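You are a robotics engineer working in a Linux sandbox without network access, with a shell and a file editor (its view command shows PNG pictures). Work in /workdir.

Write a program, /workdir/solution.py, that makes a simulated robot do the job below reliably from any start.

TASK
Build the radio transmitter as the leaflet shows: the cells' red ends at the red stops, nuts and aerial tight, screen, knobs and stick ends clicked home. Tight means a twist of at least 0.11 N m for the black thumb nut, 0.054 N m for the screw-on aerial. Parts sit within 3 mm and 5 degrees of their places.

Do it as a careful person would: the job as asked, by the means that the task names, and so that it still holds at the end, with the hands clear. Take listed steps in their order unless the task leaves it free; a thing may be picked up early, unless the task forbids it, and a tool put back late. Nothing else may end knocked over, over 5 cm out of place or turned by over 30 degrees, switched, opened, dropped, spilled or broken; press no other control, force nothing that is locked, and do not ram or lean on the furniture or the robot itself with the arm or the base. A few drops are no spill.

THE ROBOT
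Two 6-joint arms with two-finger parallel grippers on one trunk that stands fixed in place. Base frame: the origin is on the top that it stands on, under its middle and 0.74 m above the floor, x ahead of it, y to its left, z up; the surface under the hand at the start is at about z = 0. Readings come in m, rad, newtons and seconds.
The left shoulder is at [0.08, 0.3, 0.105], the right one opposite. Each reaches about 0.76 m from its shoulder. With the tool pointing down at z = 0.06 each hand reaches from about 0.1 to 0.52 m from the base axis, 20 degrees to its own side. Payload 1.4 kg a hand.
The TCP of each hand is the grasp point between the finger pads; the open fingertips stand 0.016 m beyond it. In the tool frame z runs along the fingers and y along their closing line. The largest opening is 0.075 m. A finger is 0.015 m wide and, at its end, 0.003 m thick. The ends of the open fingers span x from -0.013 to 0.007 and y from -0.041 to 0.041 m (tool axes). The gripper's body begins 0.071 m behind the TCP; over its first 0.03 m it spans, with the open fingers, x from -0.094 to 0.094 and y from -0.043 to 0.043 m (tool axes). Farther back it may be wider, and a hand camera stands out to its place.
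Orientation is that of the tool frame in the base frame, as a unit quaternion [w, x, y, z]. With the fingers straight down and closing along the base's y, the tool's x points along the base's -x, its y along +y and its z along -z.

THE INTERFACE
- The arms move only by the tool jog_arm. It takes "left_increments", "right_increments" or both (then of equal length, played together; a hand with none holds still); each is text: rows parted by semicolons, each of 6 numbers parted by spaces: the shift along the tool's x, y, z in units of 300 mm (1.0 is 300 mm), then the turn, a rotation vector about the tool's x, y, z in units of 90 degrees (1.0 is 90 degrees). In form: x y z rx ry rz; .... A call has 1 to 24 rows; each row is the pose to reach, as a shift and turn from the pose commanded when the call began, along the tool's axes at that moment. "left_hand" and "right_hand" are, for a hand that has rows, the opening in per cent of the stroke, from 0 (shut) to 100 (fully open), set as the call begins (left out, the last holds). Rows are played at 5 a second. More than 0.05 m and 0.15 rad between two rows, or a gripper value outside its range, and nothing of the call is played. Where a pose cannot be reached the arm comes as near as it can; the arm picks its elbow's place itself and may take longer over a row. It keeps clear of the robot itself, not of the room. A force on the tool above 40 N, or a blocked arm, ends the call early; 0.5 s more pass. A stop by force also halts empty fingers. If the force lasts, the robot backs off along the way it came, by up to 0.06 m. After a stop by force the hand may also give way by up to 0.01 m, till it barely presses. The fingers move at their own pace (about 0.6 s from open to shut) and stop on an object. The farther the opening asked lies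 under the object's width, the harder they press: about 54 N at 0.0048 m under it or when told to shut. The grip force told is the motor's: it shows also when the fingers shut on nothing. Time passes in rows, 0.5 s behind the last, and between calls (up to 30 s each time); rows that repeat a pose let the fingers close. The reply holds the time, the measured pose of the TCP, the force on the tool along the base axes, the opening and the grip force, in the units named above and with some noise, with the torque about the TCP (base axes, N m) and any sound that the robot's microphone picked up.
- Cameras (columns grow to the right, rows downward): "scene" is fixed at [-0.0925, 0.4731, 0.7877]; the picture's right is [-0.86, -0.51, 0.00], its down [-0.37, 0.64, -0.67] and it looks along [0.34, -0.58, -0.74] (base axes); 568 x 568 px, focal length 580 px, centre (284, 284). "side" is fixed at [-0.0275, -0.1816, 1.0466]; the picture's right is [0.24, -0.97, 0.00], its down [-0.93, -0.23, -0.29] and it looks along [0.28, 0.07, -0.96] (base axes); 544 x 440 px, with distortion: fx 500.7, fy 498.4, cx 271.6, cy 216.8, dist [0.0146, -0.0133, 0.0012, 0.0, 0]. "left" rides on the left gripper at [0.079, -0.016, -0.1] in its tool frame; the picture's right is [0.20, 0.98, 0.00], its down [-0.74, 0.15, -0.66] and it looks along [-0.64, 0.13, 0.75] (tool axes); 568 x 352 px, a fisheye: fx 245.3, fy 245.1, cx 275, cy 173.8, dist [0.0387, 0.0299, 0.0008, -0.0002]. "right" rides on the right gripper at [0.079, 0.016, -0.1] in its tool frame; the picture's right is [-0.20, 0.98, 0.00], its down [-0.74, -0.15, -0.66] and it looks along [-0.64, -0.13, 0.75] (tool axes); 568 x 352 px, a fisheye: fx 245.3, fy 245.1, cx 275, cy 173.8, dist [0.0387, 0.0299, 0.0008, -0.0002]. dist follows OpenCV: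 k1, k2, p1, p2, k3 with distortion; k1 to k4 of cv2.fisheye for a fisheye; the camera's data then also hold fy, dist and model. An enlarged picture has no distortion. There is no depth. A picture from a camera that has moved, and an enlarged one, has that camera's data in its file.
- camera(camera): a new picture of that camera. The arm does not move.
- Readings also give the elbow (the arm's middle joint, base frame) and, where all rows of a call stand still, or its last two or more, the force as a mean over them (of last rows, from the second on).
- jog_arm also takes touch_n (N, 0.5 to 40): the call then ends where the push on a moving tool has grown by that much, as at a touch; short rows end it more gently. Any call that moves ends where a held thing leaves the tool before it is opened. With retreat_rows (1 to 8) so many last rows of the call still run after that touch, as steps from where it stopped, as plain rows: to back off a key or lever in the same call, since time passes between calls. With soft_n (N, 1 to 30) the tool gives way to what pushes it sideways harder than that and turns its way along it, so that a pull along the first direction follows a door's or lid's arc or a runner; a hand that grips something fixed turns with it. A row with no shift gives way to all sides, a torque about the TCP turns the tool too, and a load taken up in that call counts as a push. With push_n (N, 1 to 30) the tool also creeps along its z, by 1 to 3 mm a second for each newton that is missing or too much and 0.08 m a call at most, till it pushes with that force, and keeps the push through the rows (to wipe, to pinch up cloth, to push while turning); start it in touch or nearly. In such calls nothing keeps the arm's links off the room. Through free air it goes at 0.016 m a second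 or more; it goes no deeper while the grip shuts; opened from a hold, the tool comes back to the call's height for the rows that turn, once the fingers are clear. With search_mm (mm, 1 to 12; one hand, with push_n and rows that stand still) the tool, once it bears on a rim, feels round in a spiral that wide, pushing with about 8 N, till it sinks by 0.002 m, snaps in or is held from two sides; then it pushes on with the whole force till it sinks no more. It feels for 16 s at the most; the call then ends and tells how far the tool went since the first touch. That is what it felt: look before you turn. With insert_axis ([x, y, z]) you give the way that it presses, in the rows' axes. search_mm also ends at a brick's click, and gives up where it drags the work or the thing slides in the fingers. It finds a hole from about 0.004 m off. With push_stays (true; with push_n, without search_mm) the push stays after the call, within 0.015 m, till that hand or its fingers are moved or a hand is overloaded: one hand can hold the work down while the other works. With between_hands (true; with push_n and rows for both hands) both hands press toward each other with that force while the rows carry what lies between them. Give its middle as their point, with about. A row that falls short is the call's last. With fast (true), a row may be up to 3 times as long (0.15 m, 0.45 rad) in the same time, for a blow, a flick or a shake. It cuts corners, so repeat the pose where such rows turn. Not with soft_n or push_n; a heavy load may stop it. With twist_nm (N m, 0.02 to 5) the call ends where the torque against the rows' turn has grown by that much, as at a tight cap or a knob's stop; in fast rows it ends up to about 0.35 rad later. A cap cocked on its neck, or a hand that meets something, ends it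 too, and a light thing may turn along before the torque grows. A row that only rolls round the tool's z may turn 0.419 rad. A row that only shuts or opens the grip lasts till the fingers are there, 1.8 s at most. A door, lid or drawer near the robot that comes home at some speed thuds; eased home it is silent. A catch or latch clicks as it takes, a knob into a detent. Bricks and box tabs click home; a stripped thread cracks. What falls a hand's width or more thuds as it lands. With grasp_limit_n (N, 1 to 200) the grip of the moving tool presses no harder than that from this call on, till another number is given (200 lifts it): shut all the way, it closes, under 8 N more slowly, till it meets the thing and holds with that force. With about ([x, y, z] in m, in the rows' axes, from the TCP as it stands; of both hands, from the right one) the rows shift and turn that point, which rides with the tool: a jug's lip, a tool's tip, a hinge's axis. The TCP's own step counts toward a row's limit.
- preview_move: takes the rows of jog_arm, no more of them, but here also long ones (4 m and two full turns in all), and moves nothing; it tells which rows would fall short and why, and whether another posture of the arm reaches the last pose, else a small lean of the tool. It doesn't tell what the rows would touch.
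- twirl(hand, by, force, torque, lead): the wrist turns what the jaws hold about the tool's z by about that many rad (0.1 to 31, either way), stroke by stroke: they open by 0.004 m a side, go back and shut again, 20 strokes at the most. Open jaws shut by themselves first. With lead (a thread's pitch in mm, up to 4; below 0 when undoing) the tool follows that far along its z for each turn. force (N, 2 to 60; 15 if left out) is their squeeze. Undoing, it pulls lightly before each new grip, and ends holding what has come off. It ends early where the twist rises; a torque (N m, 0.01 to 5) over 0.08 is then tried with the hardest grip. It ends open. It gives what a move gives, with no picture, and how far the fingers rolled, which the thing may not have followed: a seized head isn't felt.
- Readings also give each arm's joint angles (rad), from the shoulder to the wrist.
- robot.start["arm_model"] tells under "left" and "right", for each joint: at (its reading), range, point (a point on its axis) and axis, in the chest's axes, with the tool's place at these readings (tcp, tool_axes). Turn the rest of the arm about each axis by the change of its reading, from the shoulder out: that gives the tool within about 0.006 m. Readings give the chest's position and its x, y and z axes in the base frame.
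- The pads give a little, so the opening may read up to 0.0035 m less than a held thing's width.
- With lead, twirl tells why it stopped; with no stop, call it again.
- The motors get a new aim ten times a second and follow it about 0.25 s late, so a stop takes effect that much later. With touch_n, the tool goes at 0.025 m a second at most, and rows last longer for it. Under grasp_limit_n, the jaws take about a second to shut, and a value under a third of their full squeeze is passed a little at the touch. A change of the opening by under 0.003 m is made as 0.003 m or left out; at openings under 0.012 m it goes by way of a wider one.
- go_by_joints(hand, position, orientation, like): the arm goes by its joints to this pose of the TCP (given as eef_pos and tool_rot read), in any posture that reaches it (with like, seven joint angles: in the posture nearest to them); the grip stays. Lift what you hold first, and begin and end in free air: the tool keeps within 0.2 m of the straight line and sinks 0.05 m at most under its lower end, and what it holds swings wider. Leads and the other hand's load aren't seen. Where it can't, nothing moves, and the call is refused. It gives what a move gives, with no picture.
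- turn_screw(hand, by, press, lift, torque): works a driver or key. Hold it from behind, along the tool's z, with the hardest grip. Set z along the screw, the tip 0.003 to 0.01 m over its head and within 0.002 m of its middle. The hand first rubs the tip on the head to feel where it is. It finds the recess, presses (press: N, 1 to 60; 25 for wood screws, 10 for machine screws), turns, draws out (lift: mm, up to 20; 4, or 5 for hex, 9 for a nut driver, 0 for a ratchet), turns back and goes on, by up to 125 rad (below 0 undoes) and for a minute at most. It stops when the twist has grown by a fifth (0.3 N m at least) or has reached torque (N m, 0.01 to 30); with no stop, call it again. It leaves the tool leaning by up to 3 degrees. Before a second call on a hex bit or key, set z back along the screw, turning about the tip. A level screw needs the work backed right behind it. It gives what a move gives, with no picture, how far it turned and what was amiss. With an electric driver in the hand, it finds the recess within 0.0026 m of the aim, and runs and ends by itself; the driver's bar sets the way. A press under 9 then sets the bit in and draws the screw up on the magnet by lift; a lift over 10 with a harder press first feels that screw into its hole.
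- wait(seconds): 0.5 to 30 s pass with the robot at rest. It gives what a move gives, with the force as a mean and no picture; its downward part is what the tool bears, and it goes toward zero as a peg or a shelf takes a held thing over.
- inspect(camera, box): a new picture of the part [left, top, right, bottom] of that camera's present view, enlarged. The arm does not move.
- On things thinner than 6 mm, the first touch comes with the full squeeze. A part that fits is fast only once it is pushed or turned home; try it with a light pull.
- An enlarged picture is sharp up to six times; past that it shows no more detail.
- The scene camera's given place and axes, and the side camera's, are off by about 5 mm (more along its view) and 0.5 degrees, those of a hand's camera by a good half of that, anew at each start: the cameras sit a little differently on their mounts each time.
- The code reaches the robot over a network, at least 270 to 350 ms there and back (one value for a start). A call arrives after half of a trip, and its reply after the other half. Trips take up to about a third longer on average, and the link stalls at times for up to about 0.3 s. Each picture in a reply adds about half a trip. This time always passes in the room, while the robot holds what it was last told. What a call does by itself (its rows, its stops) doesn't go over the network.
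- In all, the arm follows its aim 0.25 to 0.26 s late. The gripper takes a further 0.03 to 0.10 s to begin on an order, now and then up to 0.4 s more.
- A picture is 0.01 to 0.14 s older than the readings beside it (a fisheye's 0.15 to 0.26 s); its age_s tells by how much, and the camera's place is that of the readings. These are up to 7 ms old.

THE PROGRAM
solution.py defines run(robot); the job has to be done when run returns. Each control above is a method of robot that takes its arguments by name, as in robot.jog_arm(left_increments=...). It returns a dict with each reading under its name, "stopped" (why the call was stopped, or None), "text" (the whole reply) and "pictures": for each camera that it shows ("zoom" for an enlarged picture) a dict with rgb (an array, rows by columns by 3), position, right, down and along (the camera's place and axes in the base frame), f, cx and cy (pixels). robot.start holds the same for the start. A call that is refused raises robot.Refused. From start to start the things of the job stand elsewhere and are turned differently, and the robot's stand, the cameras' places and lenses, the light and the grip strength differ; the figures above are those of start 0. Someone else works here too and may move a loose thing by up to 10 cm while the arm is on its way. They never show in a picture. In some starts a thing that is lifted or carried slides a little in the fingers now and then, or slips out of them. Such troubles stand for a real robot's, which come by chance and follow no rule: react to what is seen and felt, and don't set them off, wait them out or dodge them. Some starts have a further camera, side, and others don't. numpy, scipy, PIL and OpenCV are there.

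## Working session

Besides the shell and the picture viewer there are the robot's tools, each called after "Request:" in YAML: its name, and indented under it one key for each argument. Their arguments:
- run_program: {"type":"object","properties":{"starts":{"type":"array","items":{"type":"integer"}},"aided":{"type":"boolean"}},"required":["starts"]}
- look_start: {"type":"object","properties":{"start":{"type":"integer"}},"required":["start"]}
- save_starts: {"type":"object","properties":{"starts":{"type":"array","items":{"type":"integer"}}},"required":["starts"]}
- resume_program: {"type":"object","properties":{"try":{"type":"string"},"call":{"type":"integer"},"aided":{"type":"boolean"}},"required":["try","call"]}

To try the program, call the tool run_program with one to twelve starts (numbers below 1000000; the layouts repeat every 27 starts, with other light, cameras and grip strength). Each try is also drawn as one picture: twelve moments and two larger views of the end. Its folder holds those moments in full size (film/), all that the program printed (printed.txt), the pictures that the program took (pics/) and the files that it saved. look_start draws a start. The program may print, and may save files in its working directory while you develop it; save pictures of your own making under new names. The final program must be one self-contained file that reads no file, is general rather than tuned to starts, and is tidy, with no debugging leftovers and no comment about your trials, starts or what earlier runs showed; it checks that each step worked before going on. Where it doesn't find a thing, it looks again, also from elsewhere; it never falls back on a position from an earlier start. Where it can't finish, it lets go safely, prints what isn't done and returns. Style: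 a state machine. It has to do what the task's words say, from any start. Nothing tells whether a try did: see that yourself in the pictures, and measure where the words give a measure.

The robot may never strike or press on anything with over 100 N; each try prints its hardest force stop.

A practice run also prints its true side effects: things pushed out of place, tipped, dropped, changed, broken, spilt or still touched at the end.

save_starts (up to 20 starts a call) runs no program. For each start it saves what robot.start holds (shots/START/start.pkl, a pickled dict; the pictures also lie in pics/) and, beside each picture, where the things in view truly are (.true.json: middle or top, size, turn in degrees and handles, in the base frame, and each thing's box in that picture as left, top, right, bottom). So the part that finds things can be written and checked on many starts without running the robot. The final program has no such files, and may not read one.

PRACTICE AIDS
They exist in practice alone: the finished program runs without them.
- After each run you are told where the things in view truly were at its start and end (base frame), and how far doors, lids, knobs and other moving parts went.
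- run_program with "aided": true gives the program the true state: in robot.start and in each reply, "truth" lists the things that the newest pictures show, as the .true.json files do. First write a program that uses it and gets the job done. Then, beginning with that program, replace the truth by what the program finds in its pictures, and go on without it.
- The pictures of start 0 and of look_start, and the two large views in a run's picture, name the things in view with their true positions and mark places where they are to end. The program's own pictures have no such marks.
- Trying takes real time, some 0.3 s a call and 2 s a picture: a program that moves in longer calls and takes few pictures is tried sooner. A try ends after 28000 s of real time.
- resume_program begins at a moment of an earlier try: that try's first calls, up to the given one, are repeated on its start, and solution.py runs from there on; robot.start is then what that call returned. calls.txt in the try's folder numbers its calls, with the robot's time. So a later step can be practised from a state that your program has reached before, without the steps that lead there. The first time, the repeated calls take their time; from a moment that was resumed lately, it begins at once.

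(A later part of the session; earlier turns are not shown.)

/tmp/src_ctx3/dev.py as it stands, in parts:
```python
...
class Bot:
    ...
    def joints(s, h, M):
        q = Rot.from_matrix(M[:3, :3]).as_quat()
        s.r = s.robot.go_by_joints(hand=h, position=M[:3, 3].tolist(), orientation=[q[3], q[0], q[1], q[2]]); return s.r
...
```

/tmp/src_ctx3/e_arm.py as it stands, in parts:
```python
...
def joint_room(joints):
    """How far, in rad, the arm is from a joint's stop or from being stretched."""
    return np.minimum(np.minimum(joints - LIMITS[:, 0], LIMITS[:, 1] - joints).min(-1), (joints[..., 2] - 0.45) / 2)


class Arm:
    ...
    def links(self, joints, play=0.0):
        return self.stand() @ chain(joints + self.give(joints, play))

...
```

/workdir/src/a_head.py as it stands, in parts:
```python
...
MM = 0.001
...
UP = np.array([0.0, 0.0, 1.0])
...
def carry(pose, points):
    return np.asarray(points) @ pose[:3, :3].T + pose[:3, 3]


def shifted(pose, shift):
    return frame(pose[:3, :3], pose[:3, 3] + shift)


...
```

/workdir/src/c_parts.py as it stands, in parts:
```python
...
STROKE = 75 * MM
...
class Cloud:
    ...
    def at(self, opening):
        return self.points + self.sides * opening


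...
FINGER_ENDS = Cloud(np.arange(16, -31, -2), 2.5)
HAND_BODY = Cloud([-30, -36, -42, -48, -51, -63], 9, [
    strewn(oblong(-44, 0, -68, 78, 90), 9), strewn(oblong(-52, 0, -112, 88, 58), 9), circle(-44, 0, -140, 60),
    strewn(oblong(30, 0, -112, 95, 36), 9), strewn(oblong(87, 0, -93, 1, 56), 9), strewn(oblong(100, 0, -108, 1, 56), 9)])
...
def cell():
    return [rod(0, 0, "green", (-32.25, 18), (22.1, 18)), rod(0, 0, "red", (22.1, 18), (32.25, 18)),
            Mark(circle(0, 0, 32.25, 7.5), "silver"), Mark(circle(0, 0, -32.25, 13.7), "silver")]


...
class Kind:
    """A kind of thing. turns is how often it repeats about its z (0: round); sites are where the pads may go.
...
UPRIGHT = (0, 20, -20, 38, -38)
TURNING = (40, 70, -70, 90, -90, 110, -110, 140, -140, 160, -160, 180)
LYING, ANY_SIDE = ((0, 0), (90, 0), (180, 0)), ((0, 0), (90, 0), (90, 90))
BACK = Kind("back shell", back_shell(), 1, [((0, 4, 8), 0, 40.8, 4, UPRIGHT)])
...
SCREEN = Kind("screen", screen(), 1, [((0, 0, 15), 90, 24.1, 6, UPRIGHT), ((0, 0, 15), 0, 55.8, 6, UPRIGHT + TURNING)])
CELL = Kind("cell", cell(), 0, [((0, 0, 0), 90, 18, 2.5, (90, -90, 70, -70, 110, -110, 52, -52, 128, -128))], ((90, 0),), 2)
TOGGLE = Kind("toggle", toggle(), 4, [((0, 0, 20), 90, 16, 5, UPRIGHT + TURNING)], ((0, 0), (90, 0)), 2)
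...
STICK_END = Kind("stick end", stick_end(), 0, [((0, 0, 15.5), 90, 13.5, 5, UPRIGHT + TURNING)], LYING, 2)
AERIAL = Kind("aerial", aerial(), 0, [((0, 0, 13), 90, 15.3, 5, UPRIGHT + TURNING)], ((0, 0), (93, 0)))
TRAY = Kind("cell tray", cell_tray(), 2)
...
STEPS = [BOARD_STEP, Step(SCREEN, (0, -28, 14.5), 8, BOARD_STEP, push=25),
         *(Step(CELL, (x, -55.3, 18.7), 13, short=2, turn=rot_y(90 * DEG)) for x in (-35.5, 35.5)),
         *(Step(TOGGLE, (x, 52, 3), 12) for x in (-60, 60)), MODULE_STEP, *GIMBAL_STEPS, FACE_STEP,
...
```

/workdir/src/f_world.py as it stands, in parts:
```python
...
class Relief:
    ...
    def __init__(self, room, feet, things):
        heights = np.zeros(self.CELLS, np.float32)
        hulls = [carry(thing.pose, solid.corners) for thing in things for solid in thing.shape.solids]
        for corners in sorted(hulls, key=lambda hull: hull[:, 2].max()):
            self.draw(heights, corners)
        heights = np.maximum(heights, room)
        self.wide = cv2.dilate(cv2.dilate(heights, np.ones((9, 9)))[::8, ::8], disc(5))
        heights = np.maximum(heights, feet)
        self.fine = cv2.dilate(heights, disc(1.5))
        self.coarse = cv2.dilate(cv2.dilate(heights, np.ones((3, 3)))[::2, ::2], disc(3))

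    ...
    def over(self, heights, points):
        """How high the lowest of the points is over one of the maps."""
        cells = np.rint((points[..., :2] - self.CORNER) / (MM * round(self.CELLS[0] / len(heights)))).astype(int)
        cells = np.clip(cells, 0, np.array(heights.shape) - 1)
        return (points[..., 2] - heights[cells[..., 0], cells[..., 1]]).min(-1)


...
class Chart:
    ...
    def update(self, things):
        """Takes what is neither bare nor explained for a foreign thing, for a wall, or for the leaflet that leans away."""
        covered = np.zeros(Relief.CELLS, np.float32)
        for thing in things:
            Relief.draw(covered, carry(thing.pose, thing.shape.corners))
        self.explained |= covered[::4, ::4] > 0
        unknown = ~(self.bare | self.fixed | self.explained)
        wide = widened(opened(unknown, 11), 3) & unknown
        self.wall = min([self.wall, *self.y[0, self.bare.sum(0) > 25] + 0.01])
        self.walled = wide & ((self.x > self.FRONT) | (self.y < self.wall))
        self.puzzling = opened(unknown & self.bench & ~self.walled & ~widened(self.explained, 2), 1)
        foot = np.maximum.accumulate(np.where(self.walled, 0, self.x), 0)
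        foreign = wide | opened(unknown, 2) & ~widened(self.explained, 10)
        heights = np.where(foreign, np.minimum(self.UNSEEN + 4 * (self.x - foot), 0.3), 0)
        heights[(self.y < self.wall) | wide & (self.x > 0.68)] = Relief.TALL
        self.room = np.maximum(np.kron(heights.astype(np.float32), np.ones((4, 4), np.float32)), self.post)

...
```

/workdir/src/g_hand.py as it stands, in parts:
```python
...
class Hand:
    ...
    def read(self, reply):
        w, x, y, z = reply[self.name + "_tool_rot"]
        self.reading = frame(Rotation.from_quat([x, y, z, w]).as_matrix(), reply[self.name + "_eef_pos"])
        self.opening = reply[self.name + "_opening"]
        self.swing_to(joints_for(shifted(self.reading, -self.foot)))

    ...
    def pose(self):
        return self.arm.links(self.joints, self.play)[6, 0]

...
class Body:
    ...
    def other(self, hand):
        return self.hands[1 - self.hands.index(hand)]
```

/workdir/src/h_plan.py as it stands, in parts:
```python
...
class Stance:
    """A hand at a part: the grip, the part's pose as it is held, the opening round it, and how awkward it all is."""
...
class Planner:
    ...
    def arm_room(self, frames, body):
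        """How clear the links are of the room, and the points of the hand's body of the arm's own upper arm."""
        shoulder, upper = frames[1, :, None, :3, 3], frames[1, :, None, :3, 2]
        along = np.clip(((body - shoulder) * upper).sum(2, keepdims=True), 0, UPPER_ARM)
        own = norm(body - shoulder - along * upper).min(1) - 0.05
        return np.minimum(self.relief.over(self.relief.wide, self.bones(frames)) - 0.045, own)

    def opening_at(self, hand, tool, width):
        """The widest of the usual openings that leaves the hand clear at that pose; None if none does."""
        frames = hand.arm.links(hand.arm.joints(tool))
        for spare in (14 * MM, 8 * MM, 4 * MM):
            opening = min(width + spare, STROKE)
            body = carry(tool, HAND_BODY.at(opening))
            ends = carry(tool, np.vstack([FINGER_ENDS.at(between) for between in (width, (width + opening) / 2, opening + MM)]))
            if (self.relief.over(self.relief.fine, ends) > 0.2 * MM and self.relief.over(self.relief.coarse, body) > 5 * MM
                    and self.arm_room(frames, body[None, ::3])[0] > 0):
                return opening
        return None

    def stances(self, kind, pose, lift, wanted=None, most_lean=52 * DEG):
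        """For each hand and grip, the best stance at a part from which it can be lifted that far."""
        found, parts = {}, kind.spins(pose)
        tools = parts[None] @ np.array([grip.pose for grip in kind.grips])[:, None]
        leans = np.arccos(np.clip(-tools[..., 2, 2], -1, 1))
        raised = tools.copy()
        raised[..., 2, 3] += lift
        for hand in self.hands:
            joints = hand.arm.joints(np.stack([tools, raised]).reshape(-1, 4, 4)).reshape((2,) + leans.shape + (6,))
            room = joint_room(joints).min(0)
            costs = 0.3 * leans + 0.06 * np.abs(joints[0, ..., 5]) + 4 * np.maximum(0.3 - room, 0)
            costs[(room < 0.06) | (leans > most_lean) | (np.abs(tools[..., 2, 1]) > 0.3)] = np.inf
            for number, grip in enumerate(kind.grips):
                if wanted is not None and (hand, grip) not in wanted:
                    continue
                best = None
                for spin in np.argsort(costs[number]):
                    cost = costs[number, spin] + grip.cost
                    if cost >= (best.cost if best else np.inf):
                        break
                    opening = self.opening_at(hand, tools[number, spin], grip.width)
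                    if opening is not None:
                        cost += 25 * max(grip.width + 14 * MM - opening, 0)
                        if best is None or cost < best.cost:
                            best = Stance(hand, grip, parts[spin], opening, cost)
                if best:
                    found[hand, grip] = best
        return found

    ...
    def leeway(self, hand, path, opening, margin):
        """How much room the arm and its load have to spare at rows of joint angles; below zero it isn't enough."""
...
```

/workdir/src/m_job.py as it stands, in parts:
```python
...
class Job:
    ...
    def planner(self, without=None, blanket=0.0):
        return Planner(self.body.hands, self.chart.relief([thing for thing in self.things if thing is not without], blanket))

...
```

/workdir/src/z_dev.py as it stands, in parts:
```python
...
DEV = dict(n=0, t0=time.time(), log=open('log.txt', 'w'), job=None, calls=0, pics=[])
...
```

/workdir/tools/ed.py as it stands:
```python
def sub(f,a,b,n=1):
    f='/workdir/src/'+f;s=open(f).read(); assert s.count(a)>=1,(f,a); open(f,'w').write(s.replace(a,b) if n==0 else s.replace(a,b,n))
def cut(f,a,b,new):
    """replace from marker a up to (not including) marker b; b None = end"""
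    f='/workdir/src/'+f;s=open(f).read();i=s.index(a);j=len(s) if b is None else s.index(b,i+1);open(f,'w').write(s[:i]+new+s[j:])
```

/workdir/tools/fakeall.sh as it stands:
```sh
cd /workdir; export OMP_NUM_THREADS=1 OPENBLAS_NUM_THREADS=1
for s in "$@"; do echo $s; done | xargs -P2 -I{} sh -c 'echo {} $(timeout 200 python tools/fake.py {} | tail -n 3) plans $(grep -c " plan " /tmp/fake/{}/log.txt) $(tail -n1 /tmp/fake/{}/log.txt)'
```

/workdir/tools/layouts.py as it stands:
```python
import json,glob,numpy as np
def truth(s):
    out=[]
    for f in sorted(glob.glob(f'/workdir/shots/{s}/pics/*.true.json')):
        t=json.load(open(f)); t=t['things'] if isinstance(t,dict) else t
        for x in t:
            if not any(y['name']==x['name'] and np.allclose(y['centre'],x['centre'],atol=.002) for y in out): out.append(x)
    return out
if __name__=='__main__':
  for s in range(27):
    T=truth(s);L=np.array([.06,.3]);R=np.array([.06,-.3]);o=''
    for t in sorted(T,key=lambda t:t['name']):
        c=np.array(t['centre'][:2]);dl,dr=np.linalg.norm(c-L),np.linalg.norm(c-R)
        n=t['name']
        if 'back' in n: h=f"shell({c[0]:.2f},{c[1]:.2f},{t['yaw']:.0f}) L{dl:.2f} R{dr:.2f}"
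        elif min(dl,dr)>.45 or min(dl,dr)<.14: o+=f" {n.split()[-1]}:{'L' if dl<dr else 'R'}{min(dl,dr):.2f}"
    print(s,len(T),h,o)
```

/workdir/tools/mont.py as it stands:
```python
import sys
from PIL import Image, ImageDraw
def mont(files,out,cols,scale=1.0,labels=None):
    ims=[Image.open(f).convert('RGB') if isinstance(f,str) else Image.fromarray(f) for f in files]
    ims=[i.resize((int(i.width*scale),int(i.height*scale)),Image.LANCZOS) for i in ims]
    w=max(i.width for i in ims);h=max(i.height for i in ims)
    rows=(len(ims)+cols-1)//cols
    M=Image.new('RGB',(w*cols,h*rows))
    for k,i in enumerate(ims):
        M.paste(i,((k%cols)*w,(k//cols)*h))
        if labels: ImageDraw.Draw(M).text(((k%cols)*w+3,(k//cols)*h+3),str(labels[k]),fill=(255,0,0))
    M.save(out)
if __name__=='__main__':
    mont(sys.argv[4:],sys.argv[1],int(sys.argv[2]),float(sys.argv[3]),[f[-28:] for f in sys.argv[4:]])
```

View /workdir/view/a.png

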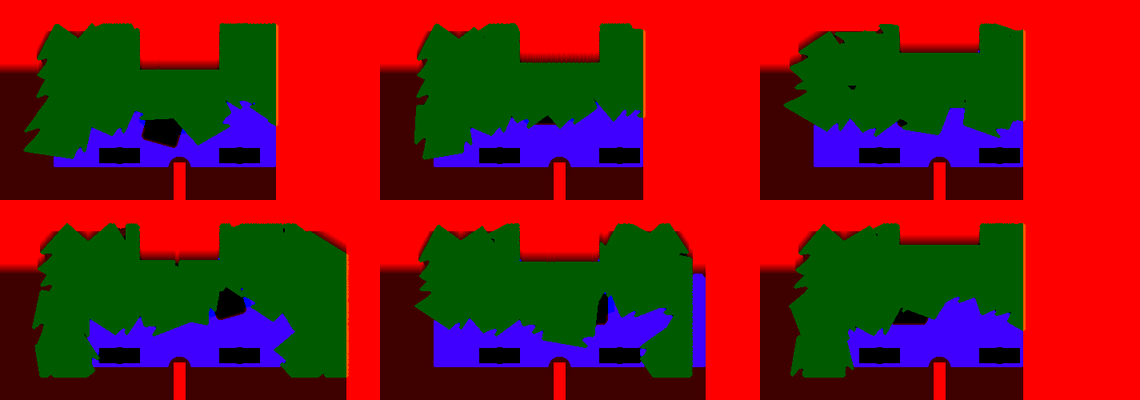

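```bash
cd /workdir; rm -rf /tmp/fake; sed -i 's#^for s in "\$@"#rm -rf /tmp/fake; for s in "$@"#' tools/fakeall.sh; export OMP_NUM_THREADS=1 OPENBLAS_NUM_THREADS=1; (python tools/fake.py 13 x | cut -c1-700; python tools/fake.py 20 | cut -c1-700; tail -n 5 /tmp/fake/20/log.txt | cut -c1-200) & python tools/fake.py 8 x | tail -n1| cut -c1-900; wait; grep -h sweep /tmp/fake/*/log.txt | cut -c1-200; cd tools;  python -c "
from lib import *
mont([cv2.imread(sorted(glob.glob(f'/tmp/fake/{s}/chart*.png'))[0])[:250,:,::-1] for s in (13,8,20)],'/workdir/view/a.png',3,.8)"
```

```text
l 0 24 room 0.27 0.09 fine 9.0 body -218 arm -84; l -20 24 room 0.60 0.53 fine 7.4 body -79 arm 151; l -38 24 room 0.80 0.75 fine 6.7 body -4 arm 136; l 0 56 room 0.37 0.20 fine 9.0 body -45 arm 146; l 20 56 room 0.15 -0.02 fine 7.4 body -47 arm 106; l -20 56 room 0.50 0.35 fine -37.0 body -62 arm 118; l -38 56 room 0.55 0.43 fine -35.3 body -83 arm 66; l 0 56 room 0.29 0.27 fine -33.0 body -74 arm 60; l 20 56 room 0.43 0.40 fine -64.3 body -95 arm 71; l -20 56 room 0.13 0.06 fine -25.6 body -57 arm 151; l 38 56 room 0.55 0.47 fine -77.5 body -107 arm 59; l 40 56 room 0.56 0.48 fine -79.2 body -109 arm 54; r -38 24 room 0.00 -0.10 fine 6.7 body -4 arm 91; r 20 24 room 0.01 -0.10 fine 7.4 body 24 arm 92; r 38 24 room 0.02 0.02 fine 6.7 body -10 arm 31; r -38 56 room 0.27 0.18 fine 6.7 body -51 arm 122; 
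Not done: no way to bring the cell to its place
seat [ 0.22 -0.09  0.02] 0
l 90 18 room 0.36 0.19 fine -8.3 body 14 arm 105; l -90 18 room 0.36 0.19 fine -12.3 body 26 arm 121; l 70 18 room 0.35 0.17 fine -12.6 body 20 arm 125; l -70 18 room 0.34 0.18 fine -15.4 body 4 arm 79; l 110 18 room 0.30 0.13 fine -0.6 body 8 arm 107; l -110 18 room 0.31 0.14 fine -9.4 body 9 arm 109; r 90 18 room 0.56 0.38 fine -8.3 body 14 arm 85; r 70 18 room 0.74 0.66 fine -12.6 body 20 arm 69; r 110 18 room 0.26 0.09 fine -0.6 body 8 arm 81; 
here [ 0.24 -0.32  0.01] 8
r 90 18 room 0.58 0.38 fine 10.5 body 56 arm 69; r -90 18 room 0.48 0.35 fine 10.5 body 56 arm 59; r 70 18 room 0.57 0.38 fine 8.6 body 51 arm 61; r -70 18 room 0.55 0.38 fine 8.7 body 28 arm 62; r 110 18 room 0.50 0.30 fine 8.7 body 40 arm 80; r -110 18 room 0.11 0.11 fine 8.6 body 51 arm 61; r 52 18 room 0.27 0.28 fine 7.4 body 30 arm 61; r -52 18 room 0.57 0.35 fine 7.5 body -6 arm 48; r 128 18 room 0.37 0.19 fine 7.5 body 8 arm 65; 
Not done: no way
 132  190.4    jog_arm left {'left_hand': 0.0} F [0.7, -0.3, 0.3] op 0.03 0.0  
 133  192.0    glide [ 0.  0. 25.] left [-0.03 -0.08 -0.    0.    0.   -0.02]
 134  192.0  pic 59 load board True 0.8 off [ 0.  0.  0. -0. -0.  0.] 
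 134  192.0 == align board real 12 cpu 13
 134  192.0 end real 12 cpu 13
 120  180.0 sweep [19, 20, 21, 22, 23, 24, 25, 26, 27, 28, 29, 30, 31, 32, 33, 34, 35, 36, 37, 38, 39, 40, 41, 42, 43, 44, 45, 46, 47, 48, 49, 50, 51, 52, 53, 54, 55] wall -0.714
 176  263.8 sweep [69, 70, 71, 72, 73, 74, 75] wall -0.714
 180  267.8 sweep [76, 77] wall -0.714
 126  181.2 sweep [19, 20, 21, 22, 23, 24, 25, 26, 27, 28, 29, 30, 31, 32, 33, 34, 35, 36, 37, 38, 39, 40, 41, 42, 43, 44, 45, 46, 47, 48, 49, 50, 51, 52, 53, 54, 55, 56, 57] wall -0.729
 108  172.8 sweep [19, 20, 21, 22, 23, 24, 25, 26, 27, 28, 29, 30, 31, 32, 33, 34, 35, 36, 37, 38, 39, 40, 41, 42, 43, 44, 45, 46, 47, 48] wall -0.42
 139  217.2 sweep [55, 56, 57, 58, 59, 60] wall -0.42
 139  217.2 sweep [] wall -0.42
```

View /workdir/view/a.png

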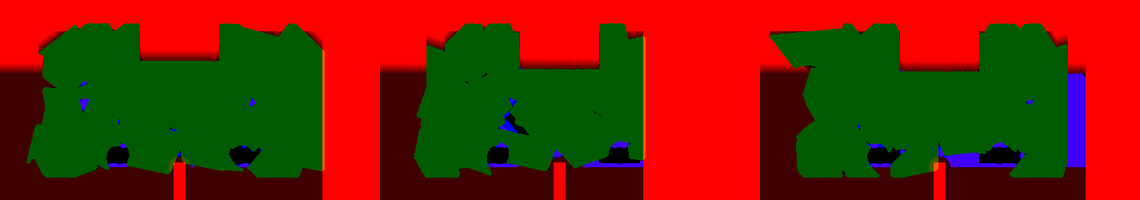

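```bash
cd /workdir; PYTHONPATH=tools python - <<'E'
from ed import *
sub('c_parts.py','''CELL = Kind("cell", cell(), 0, [((0, 0, 0), 90, 18, 2.5, (90, -90, 70, -70, 110, -110, 52, -52, 128, -128))], ((90, 0),), 2)''',
'''CELL = Kind("cell", cell(), 0, [((0, 0, z), 90, 18, 3, ACROSS) for z in (0, -6, 6)], ((90, 0),), 2)''')
sub('c_parts.py','LYING, ANY_SIDE =','ACROSS = (90, -90, 70, -70, 110, -110, 52, -52, 128, -128)\nLYING, ANY_SIDE =')
sub('c_parts.py','short=2,','short=3,')
sub('f_world.py','heights = np.where(foreign, np.minimum(self.UNSEEN + 4 * (self.x - foot), 0.3), 0)','heights = np.where(self.walled, np.minimum(0.02 + 4 * (self.x - foot), 0.3), foreign * self.UNSEEN)')
E
tools/build.sh src/z_dev.py; export OMP_NUM_THREADS=1 OPENBLAS_NUM_THREADS=1; cat > /tmp/dbg.py <<'E'
exec(open('/workdir/tools/fake.py').read().split('if len(sys.argv)>2')[0])
j=DEV['job'];h=j.leaving.hand;print(h.name,h.pose[:3,3],h.joints,j.leaving.tool[:3,3],h.arm.joints(j.leaving.tool),j.body.other(h).joints)
P=j.planner()
for pose in(h.pose,j.leaving.tool):
    path=h.arm.joints(np.array([shifted(pose,z*UP) for z in np.arange(0,.13,.01)]));print(P.leeway(h,path,h.opening,.004)*1e3,joint_room(path))
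E
python /tmp/dbg.py 20 & bash tools/fakeall.sh 13 8 3 ; wait
```

```text
2144 solution.py
8 Not done: no way to bring the screen to its place plans 4 140 223.0 end real 24 cpu 17
Not done: no way to bring the cell to its place
right [ 0.21 -0.06  0.14] [ 1.29 -0.16  1.99  1.09  0.24 -1.32] [ 0.36 -0.16  0.04] [ 0.52  0.39  1.7   1.06 -0.01 -0.63] [ 0.1 -0.1  1.6  1.4  0.  -0.5]
[ 85.23  77.34  69.49  61.67  53.86  46.05  38.22  30.34  22.41  14.38   6.24  -2.06 -10.54] [ 0.45  0.41  0.37  0.33  0.29  0.25  0.21  0.17  0.13  0.09  0.05  0.01 -0.03]
[-15.    -5.     5.    15.    25.    35.    44.86  36.99  29.    20.88  12.59   4.12  -4.59] [ 0.47  0.43  0.4   0.36  0.32  0.28  0.24  0.2   0.16  0.12  0.08  0.04 -0.  ]
13 Not done: no way to bring the aerial to its place plans 25 532 762.0 end real 35 cpu 26
3 Not done: no way to bring the cell to its place plans 5 160 236.4 end real 18 cpu 18
```

```bash
cd /workdir; export OMP_NUM_THREADS=1 OPENBLAS_NUM_THREADS=1; (python tools/fake.py 3 x | head -3 | cut -c1-1100; python tools/fake.py 8 x | tail -n1| cut -c1-300) > /tmp/a.txt & (python tools/fake.py 13 x | cut -c1-900; grep plan /tmp/fake/13/log.txt | tail -n 9 | sed 's/array//g' | cut -c1-200) > /tmp/b.txt; wait; cat /tmp/a.txt /tmp/b.txt
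```

```text
Not done: no way to bring the cell to its place
seat [0.15 0.13 0.02] 0
l -90 18 room 0.57 0.37 fine -13.8 body 30 arm 49; l -70 18 room 0.37 0.19 fine -16.2 body 5 arm 53; l 110 18 room 0.24 0.24 fine -13.6 body 9 arm 30; l -110 18 room 0.56 0.51 fine -13.7 body 9 arm 41; l -90 18 room 0.56 0.37 fine -7.8 body 14 arm 48; l -70 18 room 0.37 0.19 fine -12.2 body 3 arm 51; l 110 18 room 0.28 0.29 fine -0.1 body 1 arm 28; l -110 18 room 0.55 0.50 fine -0.1 body 9 arm 40; l -90 18 room 0.57 0.38 fine -15.8 body 30 arm 50; l -70 18 room 0.36 0.18 fine -17.6 body 5 arm 54; l 110 18 room 0.19 0.20 fine -14.4 body 6 arm 32; l -110 18 room 0.57 0.53 fine -14.4 body 9 arm 40; r 90 18 room 0.12 -0.16 fine -11.8 body 14 arm 105; r 70 18 room 0.54 0.46 fine -12.1 body 20 arm 122; r 90 18 room 0.08 -0.23 fine 1.7 body 14 arm 97; r 70 18 room 0.52 0.45 fine -0.1 body 20 arm 110; r 90 18 room 0.16 -0.07 fine -15.8 body 14 arm 106; r 70 18 room 0.55 0.48 fine -15.8 body 23 arm 122; 
l 0 24 room 0.27 0.09 fine 9.0 body -168 arm -50; l -20 24 room 0.60 0.53 fine 7.4 body -45 arm 151; l -38 24 room 0.80 0.75 fine 6.7 body -4 arm 136; l 0 56 room 0.37 0.20 fine 9.0 body -11 arm 146; l 20 56 room 0.15 -0.02 fine 7.4 body 2 arm 106; l -20 56 room 0.50 0.35 fine 7.4 body -17 arm 115; 
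Not done: no way to bring the aerial to its place
seat [ 0.22 -0.21  0.04] 7
r 0 15 room 0.01 0.01 fine 8.0 body 47 arm 38; r 0 15 room 0.42 0.24 fine 8.0 body 47 arm 79; r 0 15 room 0.44 0.26 fine 8.0 body 36 arm 21; r 0 15 room 0.43 0.25 fine 8.0 body 30 arm 59; r 0 15 room 0.37 0.20 fine 8.0 body 30 arm 62; r 20 15 room 0.36 0.28 fine 6.3 body 43 arm 27; r 20 15 room 0.32 0.13 fine 6.3 body 43 arm 80; r 20 15 room 0.20 0.03 fine 6.3 body 19 arm 36; r 20 15 room 0.27 0.09 fine 6.3 body 13 arm 55; r 20 15 room 0.44 0.24 fine 6.3 body 13 arm 59; r -20 15 room 0.45 0.27 fine 6.3 body 34 arm 68; r -20 15 room 0.61 0.48 fine 6.3 body -20 arm -13; r -20 15 room 0.55 0.37 fine 6.3 body 47 arm 49; r -20 15 room 0.01 0.01 fine 6.3 body 47 arm 69; 
here [ 0.42 -0.4   0.01] 5
r 40 15 room 0.64 0.64 fine 1.2 body 0 arm 106; r 70 15 room 0.70 0.59 fine 1.5 body 43 arm 144; r -70 15 room 0.23 0.23 fine 1.6 body 30 arm 110; r 90 15 room 0.53 0.37 fine 2.6 body 49 arm 142; r -90 15 room 0.09 0.09 fine 2.7 body 47 arm 138; r 110 15 room 0.25 0.10 fine 1.5 body 35 arm 120; 
 416  600.2 plan stick end [ 0.16 -0.52  0.01] 1 0.8s [('right', 90, 14, 28, 0.01, ([ 0.17, -0.53,  0.01])), ('right', 90, 14, 28, 0.02, ([0.19, 0.02, 0.01]))]
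 431  624.0 plan stick end [0.18 0.01 0.01] 1 0.8s [('right', 40, 14, 28, 0.29, ([0.19, 0.02, 0.01])), ('right', 40, 14, 28, 0.28, ([0.13, 0.04, 0.  ]))]
 447  647.6 plan stick end [0.13 0.04 0.01] 1 0.0s [('right', 0, 14, 28, 0.0, ([ 0.13,  0.04, -0.  ])), ('right', 0, 14, 28, 0.12, ([ 0.25, -0.16,  0.04]))]
 467  673.4 plan stick end [ 0.08 -0.54  0.01] 1 0.8s [('right', 90, 14, 28, 0.06, ([ 0.09, -0.54,  0.01])), ('right', 90, 14, 28, 0.02, ([0.19, 0.02, 0.01]))]
 483  697.8 plan stick end [0.18 0.01 0.01] 1 0.9s [('right', 40, 14, 28, 0.29, ([0.19, 0.02, 0.01])), ('right', 40, 14, 28, 0.28, ([0.13, 0.04, 0.  ]))]
 499  721.4 plan stick end [0.13 0.04 0.01] 1 0.0s [('right', 0, 14, 28, 0.0, ([ 0.13,  0.04, -0.  ])), ('right', 0, 14, 28, 0.28, ([ 0.17, -0.19,  0.04]))]
 519  747.2 plan aerial [ 0.41 -0.37  0.01] 1 0.7s None
 528  757.8 plan aerial [ 0.41 -0.37  0.01] 1 0.7s None
 532  762.0 plan aerial [ 0.41 -0.37  0.01] 1 0.7s None
```

```bash
cd /workdir; PYTHONPATH=tools python - <<'E'
from ed import *
sub('c_parts.py','[((0, 0, 13), 90, 15.3, 5, UPRIGHT + TURNING)], ((0, 0), (93, 0)))','''[((0, 0, 13), 90, 15.3, 5, UPRIGHT), ((0, 0, 27), 90, 10.7, 4, (45,) + TURNING[1:])],
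              ((0, 0), (93, 0)))''')
sub('c_parts.py','short=3,','short=4,')
sub('f_world.py','''        heights = np.maximum(heights, feet)
''','''        self.exact = heights = np.maximum(heights, feet)
''')
cut('h_plan.py','    def opening_at(','    def stances','''    def opening_at(self, hand, tool, width):
        """The opening that leaves the hand most room at that pose, and a cost for how little that is."""
        relief, best = self.relief, (None, np.inf)
        frames = hand.arm.links(hand.arm.joints(tool))
        for spare in (14 * MM, 8 * MM, 4 * MM):
            opening = min(width + spare, STROKE)
            body = carry(tool, HAND_BODY.at(opening))
            ends = carry(tool, np.vstack([FINGER_ENDS.at(between) for between in (width, (width + opening) / 2, opening + MM)]))
            if (relief.over(relief.exact, ends) > 0.2 * MM and relief.over(relief.fine, body) > 2 * MM
                    and self.arm_room(frames, body[None, ::3])[0] > 0):
                cost = (25 * (14 * MM - spare) + 0.4 * (relief.over(relief.fine, ends) < 0.2 * MM)
                        + 0.6 * (relief.over(relief.coarse, body) < 5 * MM))
                best = min(best, (opening, cost), key=lambda pair: pair[1])
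            if best[1] < 0.2:
                break
        return best

''')
sub('h_plan.py','''                    opening = self.opening_at(hand, tools[number, spin], grip.width)
                    if opening is not None:
                        cost += 25 * max(grip.width + 14 * MM - opening, 0)
                        if best is None or cost < best.cost:
                            best = Stance(hand, grip, parts[spin], opening, cost)
''','''                    opening, tightness = self.opening_at(hand, tools[number, spin], grip.width)
                    if cost + tightness < (best.cost if best else np.inf):
                        best = Stance(hand, grip, parts[spin], opening, cost + tightness)
''')
sub('h_plan.py','''                if wanted is not None and (hand, grip) not in wanted:
                    continue
''','')
sub('h_plan.py','lift, wanted=None, most_lean','lift, most_lean')
E
tools/build.sh src/z_dev.py; time bash tools/fakeall.sh $(seq 0 26)
```

```text
2146 solution.py
0 plans 24 565 834.8 end real 23 cpu 24
1 Not done: no way to bring the aerial to its place plans 25 536 784.0 end real 24 cpu 26
2 Not done: no way to bring the cell to its place plans 7 200 291.4 end real 20 cpu 21
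3 Not done: no way to bring the stick end to its place plans 21 470 663.8 end real 21 cpu 22
4 Not done: no way to bring the cell to its place plans 8 228 338.2 end real 23 cpu 24
5 Not done: no way to bring the stick end to its place plans 24 514 733.2 end real 25 cpu 26
7 Not done: no way to bring the module to its place plans 9 224 334.2 end real 15 cpu 16
6 Not done: no way to bring the stick end to its place plans 21 466 667.4 end real 25 cpu 26
8 plans 23 530 758.0 end real 20 cpu 21
9 Not done: no way to bring the thumb nut to its place plans 17 372 535.8 end real 19 cpu 20
11 Not done: no way to bring the cell to its place plans 6 182 266.8 end real 20 cpu 21
10 plans 26 586 844.4 end real 25 cpu 26
13 plans 23 539 771.8 end real 21 cpu 22
12 Not done: the stick end would not go in plans 27 390 558.6 end real 27 cpu 28
14 plans 24 553 776.8 end real 21 cpu 22
15 plans 25 564 806.6 end real 20 cpu 22
16 Not done: no way to bring the stick end to its place plans 25 524 738.8 end real 25 cpu 26
17 plans 22 524 754.6 end real 22 cpu 23
18 Not done: no way to bring the aerial to its place plans 24 525 761.2 end real 23 cpu 24
19 Not done: no way to bring the stick end to its place plans 26 546 777.6 end real 26 cpu 27
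20 Not done: no way to bring the toggle to its place plans 10 256 363.0 end real 18 cpu 19
21 Not done: the toggle would not go in plans 18 217 315.4 end real 19 cpu 20
23 Not done: no way to bring the cell to its place plans 6 183 270.0 end real 17 cpu 19
22 Not done: no way to bring the stick end to its place plans 23 492 700.0 end real 22 cpu 23
24 Not done: no way to bring the cell to its place plans 7 204 306.8 end real 20 cpu 21
25 plans 23 548 797.8 end real 23 cpu 24
26 plans 28 617 885.2 end real 26 cpu 27
real	5m27.189s
user	10m13.049s
sys	0m9.913s
```

```bash
cd /workdir; ls; wc -l src/*.py; ls runs | tail -20
```

```text
__pycache__
pics
runs
shots
solution.py
src
start0
tools
view
    90 src/a_head.py
   165 src/b_shapes.py
   236 src/c_parts.py
   157 src/d_vision.py
   118 src/dev.py
   172 src/e_arm.py
   112 src/f_world.py
   152 src/g_hand.py
   170 src/h_plan.py
   186 src/i_look.py
   195 src/j_find.py
   389 src/m_job.py
   122 src/z_dev.py
    17 src/zz_aid.py
  2281 total
003_start1
004_start1
004_start2
004_start3
005_start1
006_start1
006_start10
006_start6
006_start7
007_start0
007_start13
007_start3
007_start8
```

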